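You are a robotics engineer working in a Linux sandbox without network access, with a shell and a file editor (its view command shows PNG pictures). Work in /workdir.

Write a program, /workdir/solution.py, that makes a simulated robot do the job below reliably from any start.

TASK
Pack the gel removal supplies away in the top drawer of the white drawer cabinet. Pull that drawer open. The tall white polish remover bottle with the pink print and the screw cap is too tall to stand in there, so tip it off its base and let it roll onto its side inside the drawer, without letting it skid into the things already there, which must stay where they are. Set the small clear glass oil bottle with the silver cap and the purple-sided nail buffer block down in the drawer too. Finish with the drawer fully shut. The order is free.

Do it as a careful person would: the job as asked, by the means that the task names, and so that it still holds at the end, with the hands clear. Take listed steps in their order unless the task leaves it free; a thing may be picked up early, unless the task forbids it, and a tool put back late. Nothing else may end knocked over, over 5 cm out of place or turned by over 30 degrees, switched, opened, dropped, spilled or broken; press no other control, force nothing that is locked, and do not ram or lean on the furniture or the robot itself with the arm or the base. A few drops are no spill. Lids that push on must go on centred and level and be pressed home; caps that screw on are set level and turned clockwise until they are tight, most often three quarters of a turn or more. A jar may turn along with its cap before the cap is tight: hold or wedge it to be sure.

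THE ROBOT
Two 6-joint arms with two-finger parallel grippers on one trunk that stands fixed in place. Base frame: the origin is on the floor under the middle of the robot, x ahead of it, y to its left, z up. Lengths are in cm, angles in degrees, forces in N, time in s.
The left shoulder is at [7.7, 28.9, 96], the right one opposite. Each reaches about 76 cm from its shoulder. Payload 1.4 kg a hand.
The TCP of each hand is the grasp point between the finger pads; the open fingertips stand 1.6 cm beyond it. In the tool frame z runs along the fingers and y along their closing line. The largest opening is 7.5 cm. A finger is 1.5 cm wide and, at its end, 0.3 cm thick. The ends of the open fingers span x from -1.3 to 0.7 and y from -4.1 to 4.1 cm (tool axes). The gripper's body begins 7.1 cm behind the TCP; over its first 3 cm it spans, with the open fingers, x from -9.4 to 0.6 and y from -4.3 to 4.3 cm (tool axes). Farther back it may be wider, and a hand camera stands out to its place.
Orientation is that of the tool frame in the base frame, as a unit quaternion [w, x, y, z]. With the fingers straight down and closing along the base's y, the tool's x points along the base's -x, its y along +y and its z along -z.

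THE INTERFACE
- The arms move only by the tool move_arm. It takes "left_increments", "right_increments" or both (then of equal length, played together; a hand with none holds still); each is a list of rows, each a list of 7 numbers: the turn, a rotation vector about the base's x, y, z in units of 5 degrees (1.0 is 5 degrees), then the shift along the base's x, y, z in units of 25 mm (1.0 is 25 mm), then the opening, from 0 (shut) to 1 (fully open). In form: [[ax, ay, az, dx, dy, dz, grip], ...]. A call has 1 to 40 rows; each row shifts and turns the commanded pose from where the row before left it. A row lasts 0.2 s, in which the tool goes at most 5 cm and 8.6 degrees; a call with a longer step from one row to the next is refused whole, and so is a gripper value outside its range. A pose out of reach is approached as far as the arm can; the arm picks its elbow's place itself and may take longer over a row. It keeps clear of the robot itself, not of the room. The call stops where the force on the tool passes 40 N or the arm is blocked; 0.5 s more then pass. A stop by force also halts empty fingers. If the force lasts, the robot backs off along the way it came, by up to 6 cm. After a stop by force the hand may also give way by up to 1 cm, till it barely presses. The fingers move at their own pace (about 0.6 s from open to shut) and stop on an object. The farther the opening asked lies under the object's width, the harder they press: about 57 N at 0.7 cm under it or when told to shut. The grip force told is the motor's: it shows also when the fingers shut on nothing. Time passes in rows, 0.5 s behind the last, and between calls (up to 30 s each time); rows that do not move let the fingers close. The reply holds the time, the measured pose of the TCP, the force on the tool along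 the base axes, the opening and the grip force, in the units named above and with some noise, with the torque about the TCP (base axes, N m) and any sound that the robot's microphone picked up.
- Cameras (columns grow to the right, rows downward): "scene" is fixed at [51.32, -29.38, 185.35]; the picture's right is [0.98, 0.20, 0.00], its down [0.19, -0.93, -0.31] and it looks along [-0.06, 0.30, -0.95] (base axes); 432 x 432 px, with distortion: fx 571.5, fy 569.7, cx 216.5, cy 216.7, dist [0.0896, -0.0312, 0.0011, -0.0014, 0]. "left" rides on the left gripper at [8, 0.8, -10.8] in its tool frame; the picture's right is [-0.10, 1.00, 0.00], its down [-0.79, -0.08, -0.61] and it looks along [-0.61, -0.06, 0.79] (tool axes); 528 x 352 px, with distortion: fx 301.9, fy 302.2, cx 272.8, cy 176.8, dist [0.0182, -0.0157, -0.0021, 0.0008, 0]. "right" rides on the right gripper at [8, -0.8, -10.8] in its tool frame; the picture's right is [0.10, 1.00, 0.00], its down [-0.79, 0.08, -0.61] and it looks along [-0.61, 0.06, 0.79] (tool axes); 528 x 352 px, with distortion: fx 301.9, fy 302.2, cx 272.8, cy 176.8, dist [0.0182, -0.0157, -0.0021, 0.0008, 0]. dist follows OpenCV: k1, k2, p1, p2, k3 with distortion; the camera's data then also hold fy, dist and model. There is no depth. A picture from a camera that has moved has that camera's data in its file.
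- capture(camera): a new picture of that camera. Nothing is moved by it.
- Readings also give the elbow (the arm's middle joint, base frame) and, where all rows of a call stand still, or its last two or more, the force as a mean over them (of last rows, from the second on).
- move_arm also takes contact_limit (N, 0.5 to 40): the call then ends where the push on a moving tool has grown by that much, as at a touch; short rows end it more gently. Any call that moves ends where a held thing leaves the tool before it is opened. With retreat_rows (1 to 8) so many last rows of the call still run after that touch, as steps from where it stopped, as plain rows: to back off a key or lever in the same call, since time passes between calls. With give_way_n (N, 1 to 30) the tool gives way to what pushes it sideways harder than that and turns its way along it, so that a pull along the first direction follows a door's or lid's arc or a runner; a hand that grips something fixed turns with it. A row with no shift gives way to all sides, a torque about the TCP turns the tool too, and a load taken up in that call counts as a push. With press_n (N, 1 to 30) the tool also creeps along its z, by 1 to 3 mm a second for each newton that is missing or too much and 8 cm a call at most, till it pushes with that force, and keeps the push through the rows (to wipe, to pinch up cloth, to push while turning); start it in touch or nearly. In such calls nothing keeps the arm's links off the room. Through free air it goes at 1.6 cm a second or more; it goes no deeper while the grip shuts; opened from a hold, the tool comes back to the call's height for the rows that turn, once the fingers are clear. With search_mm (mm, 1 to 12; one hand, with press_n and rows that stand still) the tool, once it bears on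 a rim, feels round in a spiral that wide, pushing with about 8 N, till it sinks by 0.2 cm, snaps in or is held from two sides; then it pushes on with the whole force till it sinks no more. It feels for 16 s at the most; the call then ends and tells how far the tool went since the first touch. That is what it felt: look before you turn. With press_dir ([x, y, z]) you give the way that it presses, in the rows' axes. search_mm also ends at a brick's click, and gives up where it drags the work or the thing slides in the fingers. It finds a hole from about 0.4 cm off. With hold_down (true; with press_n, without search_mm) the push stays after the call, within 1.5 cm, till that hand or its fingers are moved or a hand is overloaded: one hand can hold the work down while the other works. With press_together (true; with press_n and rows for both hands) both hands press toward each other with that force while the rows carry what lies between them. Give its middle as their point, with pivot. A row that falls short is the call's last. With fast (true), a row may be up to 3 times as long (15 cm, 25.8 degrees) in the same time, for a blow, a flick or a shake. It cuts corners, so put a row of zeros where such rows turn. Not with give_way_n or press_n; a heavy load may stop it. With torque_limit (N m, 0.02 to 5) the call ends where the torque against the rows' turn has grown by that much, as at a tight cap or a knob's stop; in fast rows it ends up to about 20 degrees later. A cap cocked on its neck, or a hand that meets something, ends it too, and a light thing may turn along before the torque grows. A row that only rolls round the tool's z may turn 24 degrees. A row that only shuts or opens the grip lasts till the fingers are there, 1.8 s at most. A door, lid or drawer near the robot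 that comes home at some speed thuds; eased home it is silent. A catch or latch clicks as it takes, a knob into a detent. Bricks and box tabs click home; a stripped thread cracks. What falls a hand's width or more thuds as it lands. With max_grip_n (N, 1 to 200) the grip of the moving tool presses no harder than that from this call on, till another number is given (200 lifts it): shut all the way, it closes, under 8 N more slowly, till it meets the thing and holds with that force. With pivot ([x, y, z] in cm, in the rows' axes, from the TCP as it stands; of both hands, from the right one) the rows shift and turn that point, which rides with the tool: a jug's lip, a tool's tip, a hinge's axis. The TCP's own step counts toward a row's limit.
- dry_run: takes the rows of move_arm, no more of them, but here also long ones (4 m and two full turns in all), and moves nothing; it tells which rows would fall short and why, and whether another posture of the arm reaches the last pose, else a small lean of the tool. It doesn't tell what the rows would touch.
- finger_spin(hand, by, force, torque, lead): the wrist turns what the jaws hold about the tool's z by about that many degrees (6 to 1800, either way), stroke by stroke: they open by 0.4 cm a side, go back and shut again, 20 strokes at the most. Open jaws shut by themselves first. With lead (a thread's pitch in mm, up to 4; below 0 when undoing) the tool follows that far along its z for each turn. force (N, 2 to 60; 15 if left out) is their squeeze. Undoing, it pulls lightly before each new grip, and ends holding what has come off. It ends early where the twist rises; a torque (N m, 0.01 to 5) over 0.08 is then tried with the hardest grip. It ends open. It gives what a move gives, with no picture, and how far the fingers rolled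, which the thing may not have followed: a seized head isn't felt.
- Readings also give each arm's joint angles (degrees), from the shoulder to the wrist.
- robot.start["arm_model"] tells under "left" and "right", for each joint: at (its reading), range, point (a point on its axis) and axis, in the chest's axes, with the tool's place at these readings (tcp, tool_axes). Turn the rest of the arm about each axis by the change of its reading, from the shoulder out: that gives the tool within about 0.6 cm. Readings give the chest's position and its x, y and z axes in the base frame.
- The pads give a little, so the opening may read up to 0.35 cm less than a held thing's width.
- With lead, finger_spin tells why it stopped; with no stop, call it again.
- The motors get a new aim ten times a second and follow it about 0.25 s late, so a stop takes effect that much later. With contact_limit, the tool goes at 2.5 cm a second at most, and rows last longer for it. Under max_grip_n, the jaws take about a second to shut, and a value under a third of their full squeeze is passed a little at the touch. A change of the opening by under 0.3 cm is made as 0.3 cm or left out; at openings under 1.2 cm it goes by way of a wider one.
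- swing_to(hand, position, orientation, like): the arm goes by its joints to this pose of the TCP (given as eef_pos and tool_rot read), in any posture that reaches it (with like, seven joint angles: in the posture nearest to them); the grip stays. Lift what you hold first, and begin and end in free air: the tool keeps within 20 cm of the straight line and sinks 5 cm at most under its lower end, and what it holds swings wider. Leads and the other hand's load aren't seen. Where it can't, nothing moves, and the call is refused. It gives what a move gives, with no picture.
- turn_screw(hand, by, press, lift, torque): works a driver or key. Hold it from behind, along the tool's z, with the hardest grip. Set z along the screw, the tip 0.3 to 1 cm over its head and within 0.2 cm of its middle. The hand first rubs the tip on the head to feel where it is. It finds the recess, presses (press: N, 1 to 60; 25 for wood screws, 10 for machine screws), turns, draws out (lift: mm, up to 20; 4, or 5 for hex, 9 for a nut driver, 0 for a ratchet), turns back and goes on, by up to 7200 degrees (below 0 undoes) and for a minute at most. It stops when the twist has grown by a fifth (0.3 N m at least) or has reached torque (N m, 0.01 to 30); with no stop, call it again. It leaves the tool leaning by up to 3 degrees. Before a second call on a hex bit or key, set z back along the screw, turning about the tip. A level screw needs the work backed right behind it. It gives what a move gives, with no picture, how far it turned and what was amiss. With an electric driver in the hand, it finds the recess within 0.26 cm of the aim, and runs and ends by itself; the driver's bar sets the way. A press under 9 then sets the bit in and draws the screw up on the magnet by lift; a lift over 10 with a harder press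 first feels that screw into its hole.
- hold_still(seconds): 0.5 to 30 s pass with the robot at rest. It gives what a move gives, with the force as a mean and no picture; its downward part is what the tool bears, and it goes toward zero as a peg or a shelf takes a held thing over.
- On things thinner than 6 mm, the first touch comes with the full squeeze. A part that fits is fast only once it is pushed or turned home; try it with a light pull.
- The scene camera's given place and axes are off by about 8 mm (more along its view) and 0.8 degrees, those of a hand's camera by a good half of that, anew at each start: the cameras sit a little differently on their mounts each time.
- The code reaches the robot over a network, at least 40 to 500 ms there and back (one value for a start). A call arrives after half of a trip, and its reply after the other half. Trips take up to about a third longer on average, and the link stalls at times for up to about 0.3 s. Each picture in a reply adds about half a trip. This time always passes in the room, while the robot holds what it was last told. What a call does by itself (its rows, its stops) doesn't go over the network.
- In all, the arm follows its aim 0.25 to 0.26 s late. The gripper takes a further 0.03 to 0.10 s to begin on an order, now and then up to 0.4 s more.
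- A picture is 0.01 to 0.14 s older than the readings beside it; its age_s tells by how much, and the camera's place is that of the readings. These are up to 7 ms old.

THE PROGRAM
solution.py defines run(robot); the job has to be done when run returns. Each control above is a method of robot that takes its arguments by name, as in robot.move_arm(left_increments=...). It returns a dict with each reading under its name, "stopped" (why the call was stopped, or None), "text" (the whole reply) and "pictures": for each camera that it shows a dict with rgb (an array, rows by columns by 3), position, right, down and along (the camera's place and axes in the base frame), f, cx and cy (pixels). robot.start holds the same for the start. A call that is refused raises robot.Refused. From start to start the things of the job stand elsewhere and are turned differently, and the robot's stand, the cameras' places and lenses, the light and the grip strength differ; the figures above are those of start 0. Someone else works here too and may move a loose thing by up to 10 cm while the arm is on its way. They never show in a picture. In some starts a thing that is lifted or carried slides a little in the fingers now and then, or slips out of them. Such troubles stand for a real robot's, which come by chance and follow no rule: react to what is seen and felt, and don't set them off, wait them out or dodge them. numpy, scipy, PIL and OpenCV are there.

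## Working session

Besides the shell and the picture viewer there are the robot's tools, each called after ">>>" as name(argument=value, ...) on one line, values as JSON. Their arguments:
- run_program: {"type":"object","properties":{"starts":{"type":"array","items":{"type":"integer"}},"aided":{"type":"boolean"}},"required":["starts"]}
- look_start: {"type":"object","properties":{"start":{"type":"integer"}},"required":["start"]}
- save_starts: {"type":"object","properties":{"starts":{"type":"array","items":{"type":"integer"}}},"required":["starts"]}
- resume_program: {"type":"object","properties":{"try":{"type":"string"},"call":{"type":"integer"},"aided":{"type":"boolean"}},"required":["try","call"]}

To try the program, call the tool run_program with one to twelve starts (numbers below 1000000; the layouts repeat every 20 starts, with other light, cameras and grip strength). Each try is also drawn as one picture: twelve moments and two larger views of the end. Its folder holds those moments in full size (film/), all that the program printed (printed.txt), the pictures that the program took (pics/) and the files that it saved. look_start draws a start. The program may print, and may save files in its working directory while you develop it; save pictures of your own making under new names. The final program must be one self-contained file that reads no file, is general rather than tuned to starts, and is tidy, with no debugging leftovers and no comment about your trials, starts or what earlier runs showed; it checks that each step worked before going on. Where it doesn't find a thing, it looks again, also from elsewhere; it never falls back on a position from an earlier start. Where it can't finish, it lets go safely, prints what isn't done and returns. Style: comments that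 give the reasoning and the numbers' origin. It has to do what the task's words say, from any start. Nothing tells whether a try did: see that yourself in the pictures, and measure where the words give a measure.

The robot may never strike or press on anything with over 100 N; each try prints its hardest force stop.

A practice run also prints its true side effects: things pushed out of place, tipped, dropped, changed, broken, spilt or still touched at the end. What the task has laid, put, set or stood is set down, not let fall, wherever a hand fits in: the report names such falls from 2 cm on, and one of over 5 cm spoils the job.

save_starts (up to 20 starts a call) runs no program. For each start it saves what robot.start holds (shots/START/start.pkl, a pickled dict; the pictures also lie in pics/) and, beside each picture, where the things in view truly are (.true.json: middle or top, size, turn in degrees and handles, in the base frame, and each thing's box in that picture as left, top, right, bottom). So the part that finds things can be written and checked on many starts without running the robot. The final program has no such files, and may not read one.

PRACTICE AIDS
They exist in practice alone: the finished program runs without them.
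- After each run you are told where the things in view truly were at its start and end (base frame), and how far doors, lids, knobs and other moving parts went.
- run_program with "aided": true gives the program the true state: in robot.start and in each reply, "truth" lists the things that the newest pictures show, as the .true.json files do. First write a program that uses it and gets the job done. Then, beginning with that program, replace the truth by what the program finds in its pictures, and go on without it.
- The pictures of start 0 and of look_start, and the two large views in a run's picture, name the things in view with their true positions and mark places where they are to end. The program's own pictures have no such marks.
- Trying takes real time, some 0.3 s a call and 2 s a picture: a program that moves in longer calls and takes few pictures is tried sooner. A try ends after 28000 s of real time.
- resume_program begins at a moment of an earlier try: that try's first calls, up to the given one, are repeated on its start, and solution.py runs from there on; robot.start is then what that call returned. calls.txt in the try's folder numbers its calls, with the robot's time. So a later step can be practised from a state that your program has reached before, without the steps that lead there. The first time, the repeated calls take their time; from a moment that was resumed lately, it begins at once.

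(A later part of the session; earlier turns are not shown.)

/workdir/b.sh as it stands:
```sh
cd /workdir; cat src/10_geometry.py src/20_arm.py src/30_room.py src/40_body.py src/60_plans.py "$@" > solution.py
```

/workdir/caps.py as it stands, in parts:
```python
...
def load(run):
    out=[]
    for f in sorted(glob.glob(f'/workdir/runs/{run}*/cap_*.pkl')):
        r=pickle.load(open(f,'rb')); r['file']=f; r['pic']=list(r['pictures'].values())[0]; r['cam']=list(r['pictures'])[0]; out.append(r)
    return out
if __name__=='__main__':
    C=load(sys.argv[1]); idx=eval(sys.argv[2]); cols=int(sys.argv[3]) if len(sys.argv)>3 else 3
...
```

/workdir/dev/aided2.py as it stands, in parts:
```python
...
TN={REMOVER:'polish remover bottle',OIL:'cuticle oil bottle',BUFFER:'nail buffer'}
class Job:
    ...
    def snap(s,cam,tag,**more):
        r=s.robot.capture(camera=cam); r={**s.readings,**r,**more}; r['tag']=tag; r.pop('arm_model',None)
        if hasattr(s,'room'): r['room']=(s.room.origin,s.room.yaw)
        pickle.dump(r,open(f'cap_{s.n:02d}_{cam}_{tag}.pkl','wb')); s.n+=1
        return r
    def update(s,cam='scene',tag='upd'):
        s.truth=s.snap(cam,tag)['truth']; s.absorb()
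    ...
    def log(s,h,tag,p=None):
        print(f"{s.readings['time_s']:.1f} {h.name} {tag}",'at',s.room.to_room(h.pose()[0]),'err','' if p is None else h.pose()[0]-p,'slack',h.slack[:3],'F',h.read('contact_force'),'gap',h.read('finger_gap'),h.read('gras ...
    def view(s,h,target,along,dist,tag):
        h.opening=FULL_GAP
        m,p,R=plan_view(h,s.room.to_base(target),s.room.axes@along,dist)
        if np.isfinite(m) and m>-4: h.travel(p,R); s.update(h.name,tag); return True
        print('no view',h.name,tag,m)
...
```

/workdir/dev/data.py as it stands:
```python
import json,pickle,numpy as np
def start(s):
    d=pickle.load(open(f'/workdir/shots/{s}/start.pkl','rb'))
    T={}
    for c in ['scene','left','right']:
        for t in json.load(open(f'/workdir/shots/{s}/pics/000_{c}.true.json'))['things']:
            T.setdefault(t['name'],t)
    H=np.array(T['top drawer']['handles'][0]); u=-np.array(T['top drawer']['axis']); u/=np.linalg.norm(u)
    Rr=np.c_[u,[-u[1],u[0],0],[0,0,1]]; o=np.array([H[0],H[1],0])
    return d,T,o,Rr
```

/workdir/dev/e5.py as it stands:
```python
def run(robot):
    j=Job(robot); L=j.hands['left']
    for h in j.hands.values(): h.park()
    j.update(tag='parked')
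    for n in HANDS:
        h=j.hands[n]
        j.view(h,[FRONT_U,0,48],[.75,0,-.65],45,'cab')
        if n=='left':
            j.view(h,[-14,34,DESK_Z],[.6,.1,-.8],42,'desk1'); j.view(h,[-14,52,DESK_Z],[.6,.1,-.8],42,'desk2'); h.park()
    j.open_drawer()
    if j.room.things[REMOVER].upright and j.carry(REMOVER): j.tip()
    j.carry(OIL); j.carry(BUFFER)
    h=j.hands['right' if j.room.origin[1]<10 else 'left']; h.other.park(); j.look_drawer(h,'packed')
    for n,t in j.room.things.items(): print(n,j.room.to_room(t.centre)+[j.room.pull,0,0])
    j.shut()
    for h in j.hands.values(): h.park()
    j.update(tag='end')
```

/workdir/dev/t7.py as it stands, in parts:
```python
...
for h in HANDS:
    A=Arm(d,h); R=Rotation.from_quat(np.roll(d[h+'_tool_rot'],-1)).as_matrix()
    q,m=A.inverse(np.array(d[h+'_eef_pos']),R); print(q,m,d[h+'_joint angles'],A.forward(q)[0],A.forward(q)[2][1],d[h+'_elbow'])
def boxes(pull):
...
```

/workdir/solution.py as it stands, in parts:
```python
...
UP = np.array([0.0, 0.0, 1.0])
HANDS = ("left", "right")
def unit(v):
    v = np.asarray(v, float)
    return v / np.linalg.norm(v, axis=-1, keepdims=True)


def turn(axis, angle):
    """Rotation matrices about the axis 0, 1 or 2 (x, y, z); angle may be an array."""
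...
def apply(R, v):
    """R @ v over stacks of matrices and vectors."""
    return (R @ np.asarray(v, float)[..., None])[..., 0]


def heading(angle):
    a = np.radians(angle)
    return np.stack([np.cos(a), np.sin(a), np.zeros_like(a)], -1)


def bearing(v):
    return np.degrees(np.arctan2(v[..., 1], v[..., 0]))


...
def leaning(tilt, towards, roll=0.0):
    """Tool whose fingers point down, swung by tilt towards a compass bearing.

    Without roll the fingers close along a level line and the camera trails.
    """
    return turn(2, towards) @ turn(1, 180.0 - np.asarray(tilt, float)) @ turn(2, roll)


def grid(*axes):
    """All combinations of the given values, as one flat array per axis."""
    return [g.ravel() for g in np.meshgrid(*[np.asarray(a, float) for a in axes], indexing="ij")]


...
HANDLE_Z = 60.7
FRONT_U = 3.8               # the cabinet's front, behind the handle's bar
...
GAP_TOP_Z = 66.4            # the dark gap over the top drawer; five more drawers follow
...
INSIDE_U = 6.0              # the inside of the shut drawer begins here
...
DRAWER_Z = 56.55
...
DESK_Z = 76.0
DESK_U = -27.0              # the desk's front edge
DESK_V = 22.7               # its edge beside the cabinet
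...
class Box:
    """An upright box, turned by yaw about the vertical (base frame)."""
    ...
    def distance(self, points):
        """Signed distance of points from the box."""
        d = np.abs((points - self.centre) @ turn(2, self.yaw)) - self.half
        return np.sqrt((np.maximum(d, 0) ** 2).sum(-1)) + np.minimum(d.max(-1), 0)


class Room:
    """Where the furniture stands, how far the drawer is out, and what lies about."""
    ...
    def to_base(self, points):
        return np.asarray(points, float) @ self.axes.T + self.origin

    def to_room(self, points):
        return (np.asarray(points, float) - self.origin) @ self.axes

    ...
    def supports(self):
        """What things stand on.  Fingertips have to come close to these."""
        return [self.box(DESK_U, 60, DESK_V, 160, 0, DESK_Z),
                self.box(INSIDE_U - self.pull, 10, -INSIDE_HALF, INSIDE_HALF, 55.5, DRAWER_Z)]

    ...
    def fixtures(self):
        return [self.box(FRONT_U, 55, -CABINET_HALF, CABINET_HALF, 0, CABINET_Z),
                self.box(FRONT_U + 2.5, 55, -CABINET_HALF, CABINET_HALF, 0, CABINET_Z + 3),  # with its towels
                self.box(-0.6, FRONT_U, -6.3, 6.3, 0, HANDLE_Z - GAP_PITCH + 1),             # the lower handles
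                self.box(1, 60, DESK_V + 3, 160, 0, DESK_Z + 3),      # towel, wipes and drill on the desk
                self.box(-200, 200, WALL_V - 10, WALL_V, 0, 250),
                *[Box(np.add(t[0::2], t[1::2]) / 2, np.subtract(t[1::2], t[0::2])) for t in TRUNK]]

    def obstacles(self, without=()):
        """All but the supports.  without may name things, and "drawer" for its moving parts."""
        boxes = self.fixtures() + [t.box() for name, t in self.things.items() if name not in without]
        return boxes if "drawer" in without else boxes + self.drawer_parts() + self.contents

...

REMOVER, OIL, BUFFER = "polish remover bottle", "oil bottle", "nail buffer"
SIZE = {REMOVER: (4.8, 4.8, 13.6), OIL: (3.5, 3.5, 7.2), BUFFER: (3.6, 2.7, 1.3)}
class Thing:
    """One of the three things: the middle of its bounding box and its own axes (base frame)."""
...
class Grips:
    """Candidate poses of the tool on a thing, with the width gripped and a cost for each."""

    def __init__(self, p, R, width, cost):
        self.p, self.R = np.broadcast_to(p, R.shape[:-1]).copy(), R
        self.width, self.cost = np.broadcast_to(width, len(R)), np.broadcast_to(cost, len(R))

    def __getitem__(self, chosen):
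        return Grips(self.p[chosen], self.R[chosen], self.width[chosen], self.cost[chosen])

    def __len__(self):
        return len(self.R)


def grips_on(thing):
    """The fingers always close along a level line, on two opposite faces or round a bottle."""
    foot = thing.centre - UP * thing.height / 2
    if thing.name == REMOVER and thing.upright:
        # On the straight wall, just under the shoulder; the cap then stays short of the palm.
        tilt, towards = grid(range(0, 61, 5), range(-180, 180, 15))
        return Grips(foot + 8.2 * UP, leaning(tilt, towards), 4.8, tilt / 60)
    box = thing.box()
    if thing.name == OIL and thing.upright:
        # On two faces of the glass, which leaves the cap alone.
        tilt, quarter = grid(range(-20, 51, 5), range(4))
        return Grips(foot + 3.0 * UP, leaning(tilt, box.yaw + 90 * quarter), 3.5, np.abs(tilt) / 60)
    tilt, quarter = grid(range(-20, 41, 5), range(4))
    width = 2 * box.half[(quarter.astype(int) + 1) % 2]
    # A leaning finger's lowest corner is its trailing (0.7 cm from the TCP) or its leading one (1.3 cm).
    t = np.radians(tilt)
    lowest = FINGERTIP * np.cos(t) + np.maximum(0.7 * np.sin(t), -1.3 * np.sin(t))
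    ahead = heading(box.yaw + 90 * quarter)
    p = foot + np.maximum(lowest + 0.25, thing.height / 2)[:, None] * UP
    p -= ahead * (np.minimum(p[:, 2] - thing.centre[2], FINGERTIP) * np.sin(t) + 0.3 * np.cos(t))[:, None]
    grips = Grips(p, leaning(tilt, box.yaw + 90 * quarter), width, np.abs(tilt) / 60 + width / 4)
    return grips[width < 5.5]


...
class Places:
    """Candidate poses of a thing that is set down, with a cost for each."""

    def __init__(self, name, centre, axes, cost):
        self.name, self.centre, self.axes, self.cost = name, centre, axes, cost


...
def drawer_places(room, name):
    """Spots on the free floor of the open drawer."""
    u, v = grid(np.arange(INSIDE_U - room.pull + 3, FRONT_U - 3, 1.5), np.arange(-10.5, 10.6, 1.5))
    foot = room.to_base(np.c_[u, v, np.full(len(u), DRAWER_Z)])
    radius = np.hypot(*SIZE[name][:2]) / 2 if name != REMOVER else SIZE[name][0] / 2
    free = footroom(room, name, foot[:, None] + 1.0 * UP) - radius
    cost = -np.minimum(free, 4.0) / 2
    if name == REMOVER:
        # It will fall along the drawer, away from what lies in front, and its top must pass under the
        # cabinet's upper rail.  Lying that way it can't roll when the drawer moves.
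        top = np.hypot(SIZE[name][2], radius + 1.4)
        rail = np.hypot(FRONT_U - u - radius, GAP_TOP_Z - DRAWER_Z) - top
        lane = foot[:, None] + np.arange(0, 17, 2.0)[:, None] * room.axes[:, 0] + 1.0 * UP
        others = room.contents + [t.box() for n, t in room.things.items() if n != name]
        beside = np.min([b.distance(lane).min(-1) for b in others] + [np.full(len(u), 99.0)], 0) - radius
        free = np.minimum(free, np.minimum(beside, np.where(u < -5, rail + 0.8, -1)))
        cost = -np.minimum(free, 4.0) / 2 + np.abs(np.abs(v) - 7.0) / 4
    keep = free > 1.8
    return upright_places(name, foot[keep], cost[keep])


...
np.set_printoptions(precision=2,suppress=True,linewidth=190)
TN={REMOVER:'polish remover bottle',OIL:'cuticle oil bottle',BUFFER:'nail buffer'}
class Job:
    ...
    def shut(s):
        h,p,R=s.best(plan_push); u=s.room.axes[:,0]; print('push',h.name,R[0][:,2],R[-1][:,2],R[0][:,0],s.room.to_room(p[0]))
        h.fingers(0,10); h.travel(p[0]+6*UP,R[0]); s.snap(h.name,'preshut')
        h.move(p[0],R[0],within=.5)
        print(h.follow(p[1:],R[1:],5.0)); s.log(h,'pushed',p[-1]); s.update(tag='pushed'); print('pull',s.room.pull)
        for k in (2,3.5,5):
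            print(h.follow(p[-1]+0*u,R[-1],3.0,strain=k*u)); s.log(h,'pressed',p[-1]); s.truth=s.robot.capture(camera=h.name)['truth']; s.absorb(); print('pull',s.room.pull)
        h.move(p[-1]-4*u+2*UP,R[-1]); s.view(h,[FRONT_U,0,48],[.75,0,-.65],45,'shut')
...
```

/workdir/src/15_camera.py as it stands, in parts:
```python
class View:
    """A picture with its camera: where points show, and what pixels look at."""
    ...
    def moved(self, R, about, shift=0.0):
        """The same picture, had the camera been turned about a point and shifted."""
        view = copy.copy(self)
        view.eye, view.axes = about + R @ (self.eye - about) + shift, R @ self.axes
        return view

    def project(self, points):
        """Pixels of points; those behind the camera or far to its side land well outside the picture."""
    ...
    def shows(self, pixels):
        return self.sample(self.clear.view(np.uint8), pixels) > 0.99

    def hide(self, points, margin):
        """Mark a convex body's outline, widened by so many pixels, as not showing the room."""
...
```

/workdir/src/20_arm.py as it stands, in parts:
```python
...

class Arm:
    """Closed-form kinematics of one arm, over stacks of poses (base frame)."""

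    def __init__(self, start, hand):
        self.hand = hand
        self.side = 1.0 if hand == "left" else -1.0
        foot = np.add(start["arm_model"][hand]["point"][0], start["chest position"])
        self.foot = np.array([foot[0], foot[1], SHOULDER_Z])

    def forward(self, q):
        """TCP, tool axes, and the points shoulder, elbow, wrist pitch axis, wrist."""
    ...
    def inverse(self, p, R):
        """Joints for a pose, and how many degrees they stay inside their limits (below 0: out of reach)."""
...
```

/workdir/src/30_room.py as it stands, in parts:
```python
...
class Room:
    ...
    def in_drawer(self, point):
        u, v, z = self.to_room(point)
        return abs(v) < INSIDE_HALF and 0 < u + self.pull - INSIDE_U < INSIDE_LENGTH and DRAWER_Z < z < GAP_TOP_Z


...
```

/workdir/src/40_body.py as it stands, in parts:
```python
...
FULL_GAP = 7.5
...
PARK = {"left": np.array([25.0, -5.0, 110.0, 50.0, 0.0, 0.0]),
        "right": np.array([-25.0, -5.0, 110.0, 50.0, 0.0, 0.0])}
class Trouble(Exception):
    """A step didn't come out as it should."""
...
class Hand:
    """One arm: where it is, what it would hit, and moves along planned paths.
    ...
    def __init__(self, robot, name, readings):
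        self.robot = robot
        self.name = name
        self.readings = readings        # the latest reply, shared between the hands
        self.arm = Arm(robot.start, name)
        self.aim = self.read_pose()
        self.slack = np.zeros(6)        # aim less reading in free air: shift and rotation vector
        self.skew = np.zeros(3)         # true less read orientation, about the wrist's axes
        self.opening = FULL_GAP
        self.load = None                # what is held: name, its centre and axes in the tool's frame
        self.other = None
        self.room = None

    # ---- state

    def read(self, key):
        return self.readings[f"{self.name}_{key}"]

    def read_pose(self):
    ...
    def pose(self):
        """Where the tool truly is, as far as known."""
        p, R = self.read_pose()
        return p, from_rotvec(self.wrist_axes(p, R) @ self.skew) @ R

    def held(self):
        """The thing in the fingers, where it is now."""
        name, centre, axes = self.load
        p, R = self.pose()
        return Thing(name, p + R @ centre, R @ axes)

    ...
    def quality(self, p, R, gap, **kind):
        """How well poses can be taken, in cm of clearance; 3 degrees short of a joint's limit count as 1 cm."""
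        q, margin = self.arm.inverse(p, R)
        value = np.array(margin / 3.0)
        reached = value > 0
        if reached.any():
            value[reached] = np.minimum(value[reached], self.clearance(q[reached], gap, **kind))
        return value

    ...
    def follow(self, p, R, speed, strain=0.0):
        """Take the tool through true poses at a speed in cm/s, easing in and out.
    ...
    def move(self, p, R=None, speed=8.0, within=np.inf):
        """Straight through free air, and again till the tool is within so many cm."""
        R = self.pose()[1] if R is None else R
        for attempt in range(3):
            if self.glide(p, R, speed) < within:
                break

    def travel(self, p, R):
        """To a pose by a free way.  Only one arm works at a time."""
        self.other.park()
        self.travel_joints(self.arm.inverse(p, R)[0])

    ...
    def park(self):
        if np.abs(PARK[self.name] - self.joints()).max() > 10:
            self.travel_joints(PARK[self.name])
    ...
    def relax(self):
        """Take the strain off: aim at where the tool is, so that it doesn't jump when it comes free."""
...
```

View /workdir/view/a.png

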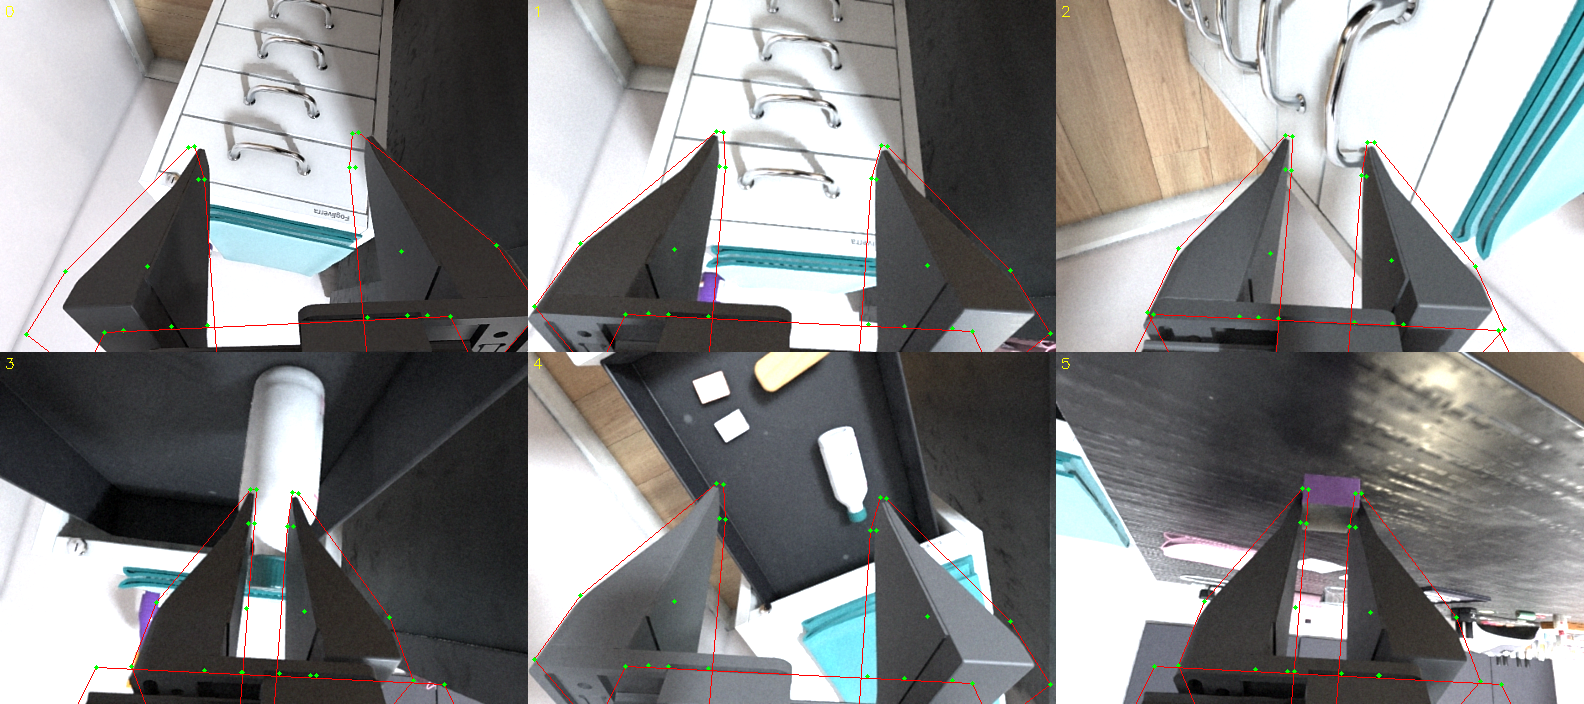

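```bash
cd /workdir && cat > src/60_plans.py <<'E'
# --------------------------------------------------------------------------
# Choosing grips, places and paths.  Every plan has a cost; the cheapest is
# taken, and one that can't be carried out costs infinitely much.
# --------------------------------------------------------------------------

FINGERTIP = 1.6         # the fingertips stand this far beyond the TCP
STAND_OFF = 9.0         # a thing is looked at from this far back along the fingers
HANDLE_GAP = 3.6        # round the 1.2 cm bar; the far finger still fits between bar and drawer front
FORK_GAP = 1.7          # well under the 2.8 cm of the remover's cap


def risk(clearance, wanted=3.0, least=0.7):
    """The cost of having little room.  The hand is placed to about 0.5 cm."""
    return np.where(clearance > least, np.maximum(wanted - clearance, 0) ** 2, np.inf)


def open_for(width, spare):
    return min(FULL_GAP, width + spare)


class Grips:
    """Candidate poses of the tool on a thing, with the width gripped and a cost for each."""

    def __init__(self, p, R, width, cost):
        self.p, self.R = np.broadcast_to(p, R.shape[:-1]).copy(), R
        self.width, self.cost = np.broadcast_to(width, len(R)), np.broadcast_to(cost, len(R))


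def grips_on(thing):
    """The fingers always close along a level line, on two opposite faces or round a bottle."""
    foot = thing.centre - UP * thing.height / 2
    if thing.name == REMOVER and thing.upright:
        # On the straight wall, just under the shoulder; the cap then stays short of the palm.
        tilt, towards = grid(range(0, 61, 5), range(-180, 180, 15))
        return Grips(foot + 8.0 * UP, leaning(tilt, towards), 4.8, (tilt / 50) ** 2)
    box = thing.box()
    if thing.name == OIL and thing.upright:
        # On two faces of the glass, which leaves the cap alone.
        tilt, quarter = grid(range(-20, 51, 5), range(4))
        return Grips(foot + 3.0 * UP, leaning(tilt, box.yaw + 90 * quarter), 3.5, (tilt / 40) ** 2)
    if thing.name != BUFFER:
        # A lying bottle is taken across, at the height on it that an upright one is taken at.
        axis = thing.axes[:, 2]
        tilt, half = grid(range(-50, 61, 5), range(2))
        along = (8.0 if thing.name == REMOVER else 3.0) - thing.size[2] / 2
        return Grips(thing.centre + along * axis + 0.2 * UP, leaning(tilt, bearing(axis) + 180 * half),
                     thing.size[0], (tilt / 60) ** 2)
    tilt, quarter = grid(range(-20, 36, 5), range(4))
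    width = 2 * box.half[(quarter.astype(int) + 1) % 2]
    # The fingertips go down to the desk.  A leaning finger's lowest corner is its trailing one
    # (0.7 cm from the TCP) or its leading one (1.3 cm); the pads' middle is put over the buffer's.
    t = np.radians(tilt)
    lowest = FINGERTIP * np.cos(t) + np.maximum(0.7 * np.sin(t), -1.3 * np.sin(t))
    behind = 1.0 * np.sin(t) + 0.3 * np.cos(t)
    p = foot + lowest[:, None] * UP - behind[:, None] * heading(box.yaw + 90 * quarter)
    return Grips(p, leaning(tilt, box.yaw + 90 * quarter), width, (tilt / 30) ** 2 + (width - 2.7) / 3)


def pick_costs(hand, thing, grips):
    """From the clearance at the grip, on the way in, and with the thing lifted."""
    gap = open_for(grips.width.max(), 3.5)
    free = np.full(len(grips.R), np.inf)
    for offset in (0.0, -0.5 * STAND_OFF * grips.R[:, :, 2], -STAND_OFF * grips.R[:, :, 2], 5.0 * UP):
        live = free > 0
        there = hand.quality((grips.p + offset)[live], grips.R[live], gap, without=[thing.name], graze=True)
        free[live] = np.minimum(free[live], there)
    return risk(free) + grips.cost


class Places:
    """Candidate poses of a thing that is set down, with a cost for each."""

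    def __init__(self, name, feet, cost, lying=False, yaws=range(-180, 180, 15)):
        keep = np.flatnonzero(np.isfinite(cost))
        index, yaw = grid(keep, yaws)
        self.name, self.cost = name, cost[index.astype(int)]
        self.centre = feet[index.astype(int)] + UP * SIZE[name][0 if lying else 2] / 2
        self.axes = turn(2, yaw) @ turn(1, 90.0 if lying else 0.0)

    def thing(self, i):
        return Thing(self.name, self.centre[i], self.axes[i])


def footroom(room, name, feet):
    """Free space round a thing that stands at these spots."""
    radius = SIZE[name][0] / 2 if name == REMOVER else np.hypot(*SIZE[name][:2]) / 2
    return np.min([b.distance(feet + 1.0 * UP) for b in room.obstacles(without=[name])], 0) - radius


def room_to_fall(room, feet):
    """Free space round the remover as it falls from these spots towards the cabinet.

    It turns about the far edge of its base, and its cap has to pass under the cabinet's upper rail.
    """
    radius, _, height = np.array(SIZE[REMOVER]) / [2, 2, 1]
    ahead = FRONT_U - room.to_room(feet)[..., 0] - radius
    rail = np.hypot(np.maximum(ahead, 0), GAP_TOP_Z - DRAWER_Z) - np.hypot(height, radius + 1.4)
    lane = feet[..., None, :] + np.arange(-1, 16, 2.0)[:, None] * room.axes[:, 0] + 1.0 * UP
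    others = room.contents + [t.box() for name, t in room.things.items() if name != REMOVER]
    return np.min([b.distance(lane).min(-1) - radius for b in others] + [rail + 0.5], 0)


def drawer_places(room, name, lying=False):
    """Spots on the free floor of the open drawer."""
    u, v = grid(np.arange(INSIDE_U - room.pull + 3, FRONT_U - 3, 1.5), np.arange(-10.5, 10.6, 1.5))
    feet = room.to_base(np.c_[u, v, np.full(len(u), DRAWER_Z)])
    free = footroom(room, name, feet)
    if name != REMOVER:
        return Places(name, feet, risk(free, 3.5, 1.2) / 2)
    # The bottle is to lie along the drawer, for so it can't roll when the drawer moves,
    # and to one side, which leaves room for the other things.
    cost = risk(np.minimum(free, room_to_fall(room, feet)), 3.5, 1.2) + np.abs(np.abs(v) - 7.0) / 4
    if lying:
        return Places(name, feet + 4.5 * room.axes[:, 0], cost, True, room.yaw + np.array([0, 180]))
    return Places(name, feet, cost)


def desk_places(room, name, lying=False):
    """Spots near the desk's corner by the cabinet, which both arms reach."""
    u, v = grid(DESK_U + np.arange(6, 27, 4.0), DESK_V + np.arange(6, 27, 4.0))
    feet = room.to_base(np.c_[u, v, np.full(len(u), DESK_Z)])
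    free = footroom(room, name, feet)
    if lying:
        free = np.minimum(free, np.minimum(u - DESK_U, v - DESK_V)) - SIZE[name][2] / 4
    return Places(name, feet, risk(free, 4.0, 2.0) + (u - DESK_U + v - DESK_V) / 60, lying, range(-180, 180, 30))


def put_poses(hand, places, centre, axes, width):
    """Tool poses that put a thing, held as given in the tool's frame, at the places; and their costs."""
    R = places.axes @ axes.T
    p = places.centre - R @ centre
    free = np.full(len(p), np.inf)
    for rise in (0.0, 4.0, 9.0):
        live = free > 0
        there = hand.quality(p[live] + rise * UP, R[live], open_for(width, 2.0), without=[places.name], graze=True)
        free[live] = np.minimum(free[live], there)
    return p, R, risk(free) + places.cost


def in_tool(thing, p, R):
    return R.T @ (thing.centre - p), R.T @ thing.axes


class Carry:
    """A plan to take a thing with one hand and one grip to one of some places."""

    def __init__(self, cost=np.inf, hand=None, p=None, R=None, width=None, places=None):
        self.cost, self.hand, self.p, self.R, self.width, self.places = cost, hand, p, R, width, places


def carries(hand, thing, places, known):
    """For each place, the cheapest way of this hand to bring the thing there: costs, and which of the grips.

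    What a place costs depends only on how the thing sits in the fingers; known keeps that between calls.
    """
    grips = grips_on(thing)
    picks = pick_costs(hand, thing, grips)
    costs, chosen = np.full(len(places.cost), np.inf), np.zeros(len(places.cost), int)
    for i in np.flatnonzero(np.isfinite(picks)):
        centre, axes = in_tool(thing, grips.p[i], grips.R[i])
        kind = (hand.name, *np.round(axes[:, 2], 2), grips.width[i])
        if kind not in known:
            known[kind] = put_poses(hand, places, centre, axes, grips.width[i])[2]
        better = picks[i] + known[kind] < costs
        costs[better], chosen[better] = picks[i] + known[kind][better], i
    return costs, chosen, grips


def plan_direct(hands, thing, places, known):
    best = Carry()
    for hand in hands:
        costs, chosen, grips = carries(hand, thing, places, known)
        if costs.size and costs.min() < best.cost:
            i = chosen[costs.argmin()]
            best = Carry(costs.min(), hand, grips.p[i], grips.R[i], grips.width[i], places)
    return best


def plan_carry(hands, thing, goals):
    """The next carry that brings a thing to one of the goals: directly, or by way of the desk.

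    On the desk it can be handed to the other arm, taken with another grip, or stood up.
    """
    known = {}
    best = plan_direct(hands, thing, goals, known)
    stops = desk_places(hands[0].room, thing.name)
    for hand in hands:
        if best.cost < 2.5:
            break
        costs, chosen, grips = carries(hand, thing, stops, {})
        tried = set()
        for j in np.argsort(costs):
            # The things look the same after half a turn, the bottles after a quarter or any.
            period = {REMOVER: 1, OIL: 90, BUFFER: 180}[thing.name]
            kind = (*stops.centre[j].round(), round(float(bearing(stops.axes[j][:, 0]))) % period)
            if costs[j] + 2.0 >= best.cost or len(tried) > 40:
                break
            if kind not in tried:
                tried.add(kind)
                total = costs[j] + 2.0 + plan_direct(hands, stops.thing(j), goals, known).cost
                if total < best.cost:
                    i, stop = chosen[j], copy.copy(stops)
                    stop.cost = np.where(np.arange(len(costs)) == j, 0.0, stops.cost + 5.0)
                    best = Carry(total, hand, grips.p[i], grips.R[i], grips.width[i], stop)
    return best


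def plan_pull(hand):
    """How this hand can draw the drawer out: cost, and tool poses from where the drawer is to open.

    One finger goes behind the bar and one before it.  The tool leans forward to
    reach the shut drawer and rises about the bar as it comes near the robot.
    """
    room = hand.room
    pull, first, last, roll, aside = grid(range(26, 38), range(25, 50, 5), (5, 12, 20, 30), (-90, 90), (-20, 0, 20))
    out = room.pull + np.linspace(0, 1, 9) * (pull[:, None] - room.pull)
    tilt = first[:, None] + out / pull[:, None] * (last - first)[:, None]
    R = leaning(tilt, room.yaw, roll[:, None]) @ turn(1, aside[:, None])
    p = room.to_base([0, 0, HANDLE_Z]) - out[..., None] * room.axes[:, 0]
    free = hand.quality(p, R, HANDLE_GAP, without=["drawer"], graze=True).min(1)
    # The aim runs ahead of the dragging drawer, and the hand has to come off the bar.
    for beyond in (2.0 * room.axes[:, 0], 3.5 * R[:, -1, :, 2]):
        free = np.minimum(free, hand.quality(p[:, -1] - beyond, R[:, -1], HANDLE_GAP, without=["drawer"]))
    cost = risk(free, 1.8, 0.4) + (37 - pull) / 3 + np.abs(aside) / 15 + np.abs(first - 35) / 20 + np.abs(last - 20) / 30
    i = cost.argmin()
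    return cost[i], p[i], R[i]


def plan_tip(hand):
    """How this hand can push the standing remover over: cost, and tool poses from short of it to past its balance.

    The fingers, a little open, are a fork for the cap: it can't slide off to the side, so the bottle
    falls straight along the drawer.  It is past its balance when the cap has gone about 5 cm.
    """
    room = hand.room
    cap = room.things[REMOVER].centre + (SIZE[REMOVER][2] / 2 - 1.0) * UP
    tilt, = grid(range(10, 61, 5))
    R = leaning(tilt, room.yaw)
    # The fingers' slanted edges touch, 1 cm up from their ends.
    touch = cap - 1.1 * room.axes[:, 0] - R @ [-1.9, 0.0, 0.6]
    p = touch[:, None] + np.linspace(-2.5, 6.5, 4)[:, None] * room.axes[:, 0]
    R = np.repeat(R[:, None], 4, 1)
    cost = risk(hand.quality(p, R, FORK_GAP, without=[REMOVER]).min(1)) + np.abs(tilt - 40) / 30
    i = cost.argmin()
    return cost[i], p[i], R[i]


def plan_push(hand):
    """How this hand can push the drawer in: cost, and tool poses from short of its front to shut.

    The shut fingers press on the front, over the handle, where nothing can hook them on leaving.
    """
    room = hand.room
    first, last, roll, aside = grid((15, 25, 35, 45), (30, 40, 50, 60), range(-90, 91, 30), (-6, 0, 6))
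    u = FRONT_U - np.linspace(room.pull + 2.5, 0, 9)
    R = leaning(last[:, None] + (u - FRONT_U) / 38 * (last - first)[:, None], room.yaw, roll[:, None])
    tips = room.to_base(np.stack(np.broadcast_arrays(u, aside[:, None], HANDLE_Z + 3.0), -1))
    p = tips - R @ [-0.3, 0.0, FINGERTIP]
    # The front is meant to be touched, so the arm is checked as if it stayed 2 cm short of it.
    free = hand.quality(p[:, 1:] - 2.0 * room.axes[:, 0], R[:, 1:], 0.0, without=["drawer"]).min(1)
    free = np.minimum(free, hand.quality(p[:, 0], R[:, 0], 0.0))
    free = np.minimum(free, hand.arm.inverse(p[:, -1] + 3.0 * room.axes[:, 0], R[:, -1])[1])
    cost = risk(free, 2.0, 0.4) + np.abs(aside) / 20 + np.abs(last - 40) / 30
    i = cost.argmin()
    return cost[i], p[i], R[i]


def plan_view(hand, points, along, distance):
    """A pose from which the hand's camera sees points, as nearly along a direction as it can: cost and pose."""
    target = np.mean(points, 0)
    tilt, towards, roll, reach, high = grid(range(-10, 61, 10), range(-180, 180, 15), (-60, -30, 0, 30, 60),
                                            distance * np.array([0.7, 0.85, 1.0, 1.2]), (6, 15))
    R = leaning(tilt, towards, roll)
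    # The fingers fill the picture's lower part, so the target is put some degrees over the camera's axis.
    sight = apply(R @ turn(1, high), hand.camera.axes[:, 2])
    eye = target - reach[:, None] * sight
    p = eye - R @ hand.camera.eye
    cost = np.degrees(np.arccos(np.clip(sight @ unit(along), -1, 1))) / 10 + np.abs(reach / distance - 1) * 3
    seen = hand.camera.shows(hand.camera.project((points - p[:, None]) @ R))
    cost += np.abs(roll) / 90 + 8 * (1 - seen.mean(1)) + np.where(hand.arm.inverse(p, R)[1] > 7, 0, np.inf)
    few = np.argsort(cost)[:600]
    line = eye[few, None] + np.linspace(0, 0.8, 9)[:, None] * (target - eye[few])[:, None]
    hidden = np.min([b.distance(line).min(1) for b in hand.room.supports() + hand.room.fixtures()], 0) < 2.0
    cost = cost[few] + risk(hand.quality(p[few], R[few], FULL_GAP), 4.0, 2.3) + np.where(hidden, np.inf, 0)
    i = few[cost.argmin()]
    return cost.min(), p[i], R[i]


E
python3 - <<'E'
s=open('src/40_body.py').read()
s=s.replace('''        self.other = None
        self.room = None
''','''        self.other = None
        self.room = None
        # The camera in the tool's frame, with the open fingers in its picture.
        p, R = self.aim
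        self.camera = View(robot.start["pictures"][name]).moved(R.T, p, -p)
        for body in finger_bodies(FULL_GAP):
            self.camera.hide(body, 12)
''')
s=s.replace('''        q, margin = self.arm.inverse(p, R)
''','''        if not len(p):
            return np.zeros(0)
        q, margin = self.arm.inverse(p, R)
''')
open('src/40_body.py','w').write(s)
s=open('src/20_arm.py').read()
s=s.replace('''class Arm:''','''# A finger's corners in the tool's frame: x, z and how thick it is there.
FINGER = [(-1.3, 1.6, 0.3), (0.7, 1.6, 0.3), (0.7, -5.2, 2.6), (0.7, -7.1, 2.6), (-9.4, -5.2, 2.6), (-9.4, -7.1, 2.6)]


def finger_bodies(gap):
    """The corners of the two fingers and of the palm (tool frame)."""
    fingers = [[(x, s * (gap / 2 + y), z) for x, z, thick in FINGER for y in (0, thick)] for s in (-1, 1)]
    return [np.array(f) for f in fingers] + [np.stack(grid((-9.4, 0.6), (-6.5, 6.5), (-6.7, -8.0)), -1)]


class Arm:''')
open('src/20_arm.py','w').write(s)
E
echo 'cd /workdir; cat src/[1-6]*.py "$@" > solution.py' > b.sh
cat > dev/plan_test.py <<'E'
import sys,time,glob; sys.path[:0]=['dev','.']
exec(''.join(open(f).read() for f in sorted(glob.glob('src/[1-6]*.py'))))
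from data import start
np.set_printoptions(precision=1,suppress=True,linewidth=200)
class Fake: pass
def setq(h,q):
    p,R,_=h.arm.forward(q); x,y,z,w=Rotation.from_matrix(R).as_quat(); h.readings[h.name+'_eef_pos']=p; h.readings[h.name+'_tool_rot']=[w,x,y,z]
def world(s):
    d,T,o,Rr=start(s); r=Fake(); r.start=d; rd=dict(d)
    room=Room(o,bearing(Rr[:,0])); H={n:Hand(r,n,rd) for n in HANDS}
    for n,m in (HANDS,HANDS[::-1]): H[n].other=H[m]; H[n].room=room; setq(H[n],PARK[n])
    for n,k in [(REMOVER,'polish remover bottle'),(OIL,'cuticle oil bottle'),(BUFFER,'nail buffer')]:
        t=T[k]
        if t['tilt']>45: room.things[n]=Thing(n,t['centre'],turn(2,t['yaw']+90)@turn(1,90))
        else: room.things[n]=Thing(n,[*t['centre'][:2],76+SIZE[n][2]/2],turn(2,t['yaw']))
    return room,H
def contents(room):
    room.contents=[Box(room.to_base([u+6-room.pull,v,56.55+s[2]/2]),s,y+room.yaw) for u,v,s,y in [(7.1,4,(9.5,3.6,3.4),-82),(6.1,-6.5,(3.6,2.6,1.3),-96),(11.1,-6.5,(3.6,2.6,1.3),-85)]]
tl=lambda R:round(float(np.degrees(np.arccos(-R[2,2]))))
if __name__=='__main__':
  for s in map(int,sys.argv[1:]):
    room,H=world(s); t0=time.time(); hs=list(H.values())
    pl={n:plan_pull(H[n]) for n in HANDS}; n=min(pl,key=lambda n:pl[n][0]); m,p,R=pl[n]
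    room.pull=-room.to_room(p[-1])[0]-.7; contents(room)
    print('==',s,'pull',n,round(m,1),round(room.pull,1),'push',min(plan_push(h)[0] for h in hs).round(1))
    for name in (REMOVER,BUFFER,OIL):
        print('   ',name[:6],end=' ')
        for leg in range(3):
            th=room.things[name]; G=drawer_places(room,name); c=plan_carry(hs,th,G)
            if c.hand is None: print('NO PLAN',end=''); break
            p,R,cost=put_poses(c.hand,c.places,*in_tool(th,c.p,c.R),c.width); i=cost.argmin()
            th=room.things[name]=c.places.thing(i)
            print(f'| {c.hand.name} {c.cost:.1f} tilt {tl(c.R)}/{tl(R[i])} ->',room.to_room(th.centre)[:2],end=' ')
            if c.places is G: break
        print()
        if name==REMOVER and c.hand: room.things[name]=Thing(name,th.centre+room.axes@[8.3,0,-4.4],room.axes@turn(1,90))
    print('    t',round(time.time()-t0,1))
E
python3 dev/plan_test.py 0 1 2 3 4 5 6 7 8 9 > view/p1.txt & python3 dev/plan_test.py 10 11 12 13 14 15 16 17 18 19 > view/p2.txt; wait; cat view/p1.txt view/p2.txt
```

```text
== 0 pull right 1.0 36.3 push 0.1
    polish | left 0.5 tilt 30/30 -> [-13.8   7.5] 
    nail b | right 1.5 tilt 35/35 -> [-10.8  -4.5] 
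    oil bo | left 3.1 tilt 0/0 -> [-21.   28.7] | right 0.9 tilt 35/35 -> [-3.3 -3. ] 
    t 6.4
== 1 pull right 1.0 36.3 push 0.1
    polish | left 0.5 tilt 30/30 -> [-13.8   7.5] 
    nail b | left 2.6 tilt 0/0 -> [-21.   28.7] | right 0.4 tilt 20/20 -> [-12.3  -3. ] 
    oil bo | left 2.8 tilt 0/0 -> [-21.   28.7] | right 0.6 tilt 30/30 -> [-4.8 -6. ] 
    t 12.7
== 2 pull right 1.0 36.3 push 0.4
    polish | left 0.4 tilt 25/25 -> [-13.8   7.5] 
    nail b | right 2.2 tilt 35/35 -> [-10.8  -4.5] 
    oil bo | left 3.1 tilt 0/0 -> [-21.   28.7] | right 0.9 tilt 35/35 -> [-3.3 -3. ] 
    t 7.3
== 3 pull right 2.3 32.3 push 0.3
    polish | left 1.3 tilt 10/10 -> [-11.3   7.5] 
    nail b | left 3.1 tilt 30/30 -> [-9.8 -1.5] 
    oil bo | left 3.0 tilt 0/0 -> [-21.   28.7] | right 0.8 tilt 35/35 -> [-3.8 -6. ] 
    t 9.3
== 4 pull right 1.0 36.3 push 0.4
    polish | left 0.4 tilt 25/25 -> [-13.8   7.5] 
    nail b | left 3.5 tilt 15/15 -> [-21.   28.7] | right 1.0 tilt 30/30 -> [-10.8  -6. ] 
    oil bo | left 3.1 tilt 0/0 -> [-21.   28.7] | right 0.9 tilt 35/35 -> [-3.3 -3. ] 
    t 9.8
== 5 pull right 1.2 36.3 push 0.7
    polish | left 0.2 tilt 15/15 -> [-13.8   7.5] 
    nail b | left 4.1 tilt 25/25 -> [-15.3   0. ] 
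    oil bo | left 3.2 tilt 0/0 -> [-21.   28.7] | right 1.0 tilt 40/40 -> [-9.3 -6. ] 
    t 9.0
== 6 pull right 1.0 36.3 push 0.4
    polish | left 0.4 tilt 25/25 -> [-13.8   7.5] 
    nail b | left 3.2 tilt 0/0 -> [-21.   28.7] | right 1.0 tilt 30/30 -> [-10.8  -6. ] 
    oil bo | left 3.1 tilt 0/0 -> [-21.   28.7] | right 0.9 tilt 35/35 -> [-3.3 -3. ] 
    t 9.5
== 7 pull right 1.2 36.3 push 0.7
    polish | left 0.2 tilt 15/15 -> [-13.8   7.5] 
    nail b | left 2.6 tilt 25/25 -> [-15.3   0. ] 
    oil bo | left 3.3 tilt 10/10 -> [-21.   28.7] | right 1.0 tilt 40/40 -> [-9.3 -6. ] 
    t 9.0
== 8 pull right 1.0 36.3 push 0.4
    polish | left 0.4 tilt 25/25 -> [-13.8   7.5] 
    nail b | left 4.5 tilt 15/15 -> [-21.   28.7] | right 1.3 tilt 30/30 -> [-10.8  -6. ] 
    oil bo | left 3.1 tilt 0/0 -> [-21.   28.7] | right 0.9 tilt 35/35 -> [-3.3 -3. ] 
    t 9.4
== 9 pull right 1.2 36.3 push 0.7
    polish | left 0.2 tilt 15/15 -> [-13.8   7.5] 
    nail b | left 2.6 tilt 25/25 -> [-15.3   0. ] 
    oil bo | left 3.2 tilt 0/0 -> [-21.   28.7] | right 1.0 tilt 40/40 -> [-9.3 -6. ] 
    t 9.3
== 10 pull right 1.0 36.3 push 0.1
    polish | right 0.5 tilt 30/30 -> [-13.8   7.5] 
    nail b | right 2.0 tilt 35/35 -> [-10.8  -4.5] 
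    oil bo | left 3.1 tilt 0/0 -> [-21.   28.7] | right 0.9 tilt 35/35 -> [-3.3 -3. ] 
    t 8.7
== 11 pull right 0.5 36.3 push 0.4
    polish | left 2.6 tilt 20/20 -> [-21.   28.7] | right 0.3 tilt 20/20 -> [-13.8   7.5] 
    nail b | left 2.5 tilt 5/5 -> [-21.   28.7] | right 0.2 tilt 15/15 -> [-12.3  -3. ] 
    oil bo | left 2.8 tilt 5/5 -> [-21.   28.7] | right 0.6 tilt 30/30 -> [-4.8 -6. ] 
    t 14.3
== 12 pull right 1.0 36.3 push 0.1
    polish | left 0.5 tilt 30/30 -> [-13.8   7.5] 
    nail b | left 2.6 tilt 0/0 -> [-21.   28.7] | right 0.4 tilt 20/20 -> [-12.3  -3. ] 
    oil bo | left 2.8 tilt 0/0 -> [-21.   28.7] | right 0.6 tilt 30/30 -> [-4.8 -6. ] 
    t 12.9
== 13 pull right 1.2 36.3 push 0.7
    polish | left 0.2 tilt 15/15 -> [-13.8   7.5] 
    nail b | left 2.6 tilt 25/25 -> [-15.3   0. ] 
    oil bo | left 3.2 tilt 0/0 -> [-21.   28.7] | right 1.0 tilt 40/40 -> [-9.3 -6. ] 
    t 9.0
== 14 pull right 1.2 36.3 push 0.7
    polish | left 0.2 tilt 15/15 -> [-13.8   7.5] 
    nail b | left 2.6 tilt 25/25 -> [-15.3   0. ] 
    oil bo | left 3.2 tilt 0/0 -> [-21.   28.7] | right 1.0 tilt 40/40 -> [-9.3 -6. ] 
    t 9.0
== 15 pull left 0.5 36.3 push 0.1
    polish NO PLAN
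    nail b | left 0.3 tilt 0/0 -> [-15.3   3. ] 
    oil bo | left 0.0 tilt 0/0 -> [-10.8  -7.5] 
    t 12.7
== 16 pull right 1.2 36.3 push 0.7
    polish | left 0.2 tilt 15/15 -> [-13.8   7.5] 
    nail b | left 2.8 tilt 25/25 -> [-15.3   0. ] 
    oil bo | left 3.2 tilt 0/0 -> [-21.   28.7] | right 1.0 tilt 40/40 -> [-9.3 -6. ] 
    t 8.6
== 17 pull right 1.0 36.3 push 0.1
    polish | left 0.5 tilt 30/30 -> [-13.8   7.5] 
    nail b | left 2.7 tilt 5/5 -> [-21.   28.7] | right 0.4 tilt 20/20 -> [-12.3  -3. ] 
    oil bo | left 2.8 tilt 0/0 -> [-21.   28.7] | right 0.6 tilt 30/30 -> [-4.8 -6. ] 
    t 11.6
== 18 pull right 1.0 36.3 push 0.1
    polish | left 0.5 tilt 30/30 -> [-13.8   7.5] 
    nail b | left 2.6 tilt 0/0 -> [-21.   28.7] | right 0.4 tilt 20/20 -> [-12.3  -3. ] 
    oil bo | left 2.8 tilt 0/0 -> [-21.   28.7] | right 0.6 tilt 30/30 -> [-4.8 -6. ] 
    t 11.7
== 19 pull right 1.0 36.3 push 0.1
    polish | left 0.5 tilt 30/30 -> [-13.8   7.5] 
    nail b | right 0.7 tilt 25/25 -> [-12.3  -3. ] 
    oil bo | left 2.8 tilt 0/0 -> [-21.   28.7] | right 0.6 tilt 30/30 -> [-4.8 -6. ] 
    t 7.4
```

```bash
cd /workdir && python3 - <<'E'
s=open('dev/aided2.py').read()
a=s.index("    def view(s,h"); 
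s=s[:a]+'''    def view(s,h,pts,along,dist,tag):
        h.opening=FULL_GAP
        m,p,R=plan_view(h,s.room.to_base(pts),s.room.axes@along,dist)
        print('view',h.name,tag,round(m,1))
        if m<9: h.travel(p,R); s.update(h.name,tag); return True
    def best(s,plan):
        pl={n:plan(h) for n,h in s.hands.items()}; n=min(pl,key=lambda n:pl[n][0])
        if not np.isfinite(pl[n][0]): raise Trouble('no plan '+plan.__name__)
        return (s.hands[n],*pl[n][1:])
    def cab(s,h,tag): return s.view(h,np.stack(grid([FRONT_U],(-15,0,15),(25,40,55,66)),-1),[.75,0,-.65],45,tag)
    def open_drawer(s):
        h,p,R=s.best(plan_pull)
        z=R[0][:,2]; h.opening=3.6; u=s.room.axes[:,0]
        h.travel(p[0]-8*z,R[0]); s.snap(h.name,'prehandle')
        h.move(p[0]-3.5*z,R[0],within=.3)
        h.follow(p[0],R[0],4); s.log(h,'at handle',p[0])
        h.fingers(0,30); s.log(h,'gripped',p[0])
        h.follow(p[1:],R[1:],7.0); s.log(h,'pulled',p[-1])
        h.relax(); h.fingers(3.6); s.log(h,'open',p[-1])
        h.move(h.pose()[0]-3.5*R[-1][:,2]); h.move(h.pose()[0]+5*UP); s.room.pull=-s.room.to_room(p[-1])[0]
        s.look_drawer(h,'drawer'); s.update(tag='opened'); print('pull',s.room.pull,'contents',s.cont); s.main=h
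    def look_drawer(s,h,tag):
        s.view(h,np.stack(grid(np.linspace(FRONT_U-s.room.pull,0,5),(-12,0,12),[DRAWER_Z+3]),-1),[0.15,0,-1],45,tag)
    def moved(s,thing): 
        d=s.room.things[thing.name].centre-thing.centre
        if np.linalg.norm(d)>.7: print('MOVED',thing.name,d,bearing(s.room.things[thing.name].axes[:,0])-bearing(thing.axes[:,0])); return True
    def pick(s,c,thing):
        h,p,R=c.hand,c.p,c.R; z=R[:,2]
        h.opening=FULL_GAP
        h.travel(p-STAND_OFF*z,R); s.update(h.name,'pre_'+thing.name[:3])
        if s.moved(thing): return False
        h.opening=open_for(c.width,3.5)
        h.move(p-4*z,R,within=.4); s.update(h.name,'pre2_'+thing.name[:3])
        if s.moved(thing): print('late'); h.move(p-STAND_OFF*z,R); return False
        if thing.name==BUFFER:
            for depth in np.arange(.2,2,.5):
                h.follow(p-depth*UP,R,3)
                if h.pose()[0][2]-(p[2]-depth)>.4: break
            s.log(h,'at desk',p); h.follow(h.pose()[0]+.1*UP,R,3)
        else: h.follow(p,R,4)
        s.log(h,'at',p); s.slack0=h.slack.copy()
        h.fingers(0,GRIP_FORCE[thing.name]); s.log(h,'grip',p)
        h.load=(thing.name,*in_tool(thing,*h.pose())); del s.room.things[thing.name]
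        h.move(p+5*UP,speed=6); s.log(h,'lifted',p+5*UP); r=s.snap(h.name,'held_'+thing.name[:3]); s.cmp(h,r)
        if h.read('finger_gap')<c.width-1.2: print('LOST'); raise Trouble('lost')
        return True
    def cmp(s,h,r):
        for t in r['truth']:
            if t['name']==TN[h.load[0]] and t['size'][1]!=2.6: print('   true-thought',np.array(t['centre'])-h.held().centre+UP*(SIZE[h.load[0]][2]-t['size'][2])/2,t['tilt'])
    def put(s,c):
        h,places=c.hand,c.places
        p,R,val=put_poses(h,places,*h.load[1:],c.width); i=val.argmin(); p,R=p[i],R[i]
        print('put at',s.room.to_room(places.centre[i]),val[i],'tool z',R[:,2])
        h.travel(p+9*UP,R); s.log(h,'above',p+9*UP); s.cmp(h,s.snap(h.name,'carried_'+places.name[:3]))
        h.move(p+3*UP,R,speed=6)
        for depth in np.arange(.4,3.5,.6):
            h.follow(p-depth*UP,R,2.5)
            if h.pose()[0][2]-(p[2]-depth)>.5: break
        s.log(h,'touch',p)
        s.room.things[places.name]=h.held(); h.load=None; h.slack=s.slack0
        h.relax(); h.fingers(open_for(c.width,2.0)); s.log(h,'released',p)
        h.move(h.pose()[0]+9*UP,speed=7); s.update(h.name,'put_'+places.name[:3])
        print('now at',s.room.to_room(s.room.things[places.name].centre))
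    def carry(s,name):
        for leg in range(6):
            th=s.room.things[name]; G=drawer_places(s.room,name)
            if s.room.in_drawer(th.centre): return True
            c=plan_carry(list(s.hands.values()),th,G)
            if c.hand is None: print('no plan',name); return
            try:
                if s.pick(c,th):
                    s.put(c)
                    if c.places is G: return True
            except Trouble as e:
                print('TROUBLE',e,s.readings['text'][-300:]); h=c.hand; s.snap(h.name,'trouble')
                if h.read('finger_gap')>c.width-1.2 and h.load: raise
                h.load=None; s.room.things[name]=th; h.opening=FULL_GAP; h.move(h.pose()[0]+8*UP); s.update(h.name,'lost'); h.park(); s.update(tag='lost')
                print('after trouble',s.room.to_room(s.room.things[name].centre),s.room.things[name].upright)
    def tip(s):
        h,p,R=s.best(plan_tip); print('tip',h.name,R[0][:,2])
        h.opening=FULL_GAP; h.travel(p[0]+[0,0,6]-2*s.room.axes[:,0],R[0]); s.snap(h.name,'pretip0'); h.fingers(FORK_GAP)
        h.move(p[0],R[0],within=.3); s.update(h.name,'pretip')
        b0=s.room.to_room(s.room.things[REMOVER].centre)
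        h.follow(p[-1],R[-1],2.0); s.log(h,'tipped',p[-1])
        h.move(p[0]+5*UP,R[0]); s.look_drawer(h,'lying')
        b=s.room.things[REMOVER]
        print('BOTTLE',b0,'->',s.room.to_room(b.centre),'axis',b.axes[:,2]@s.room.axes)
    def shut(s):
        h,p,R=s.best(plan_push); u=s.room.axes[:,0]; print('push',h.name,R[0][:,2],R[-1][:,2],R[0][:,0],s.room.to_room(p[0]),s.room.to_room(p[-1]))
        h.fingers(0,10); h.travel(p[0]+6*UP,R[0])
        h.move(p[0],R[0],within=.5)
        h.follow(p[1:],R[1:],5.0); s.log(h,'pushed',p[-1]); s.update(h.name,'pushed'); print('pull',s.room.pull)
        for k in (2,3.5):
            h.follow(p[-1],R[-1],3.0,strain=k*u); s.log(h,'pressed',p[-1])
        h.move(p[-1]-4*u+2*UP,R[-1]); s.cab(h,'shut'); print('pull',s.room.pull)
GRIP_FORCE = {REMOVER: 20.0, OIL: 15.0, BUFFER: 8.0}
'''
open('dev/aided2.py','w').write(s)
open('dev/e5.py','w').write('''def run(robot):
    j=Job(robot); L=j.hands['left']
    for h in j.hands.values(): h.park()
    j.update(tag='parked')
    for n in HANDS:
        h=j.hands[n]
        j.cab(h,'cab')
        if n=='left':
            for k,v in enumerate((34,52)): j.view(h,np.stack(grid((-25,-14,-3),v+np.array([-12,0,12]),[DESK_Z+3]),-1),[.5,.1,-.85],42,f'desk{k}')
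    j.open_drawer()
    if j.room.things[REMOVER].upright and j.carry(REMOVER): j.tip()
    j.carry(BUFFER); j.carry(OIL)
    j.look_drawer(j.main,'packed')
    for n,t in j.room.things.items(): print(n,j.room.to_room(t.centre)+[j.room.pull,0,0])
    j.shut()
    for h in j.hands.values(): h.park()
    j.update(tag='end')
''')
E
sh b.sh dev/aided2.py dev/e5.py
```

```text
(no output)
```

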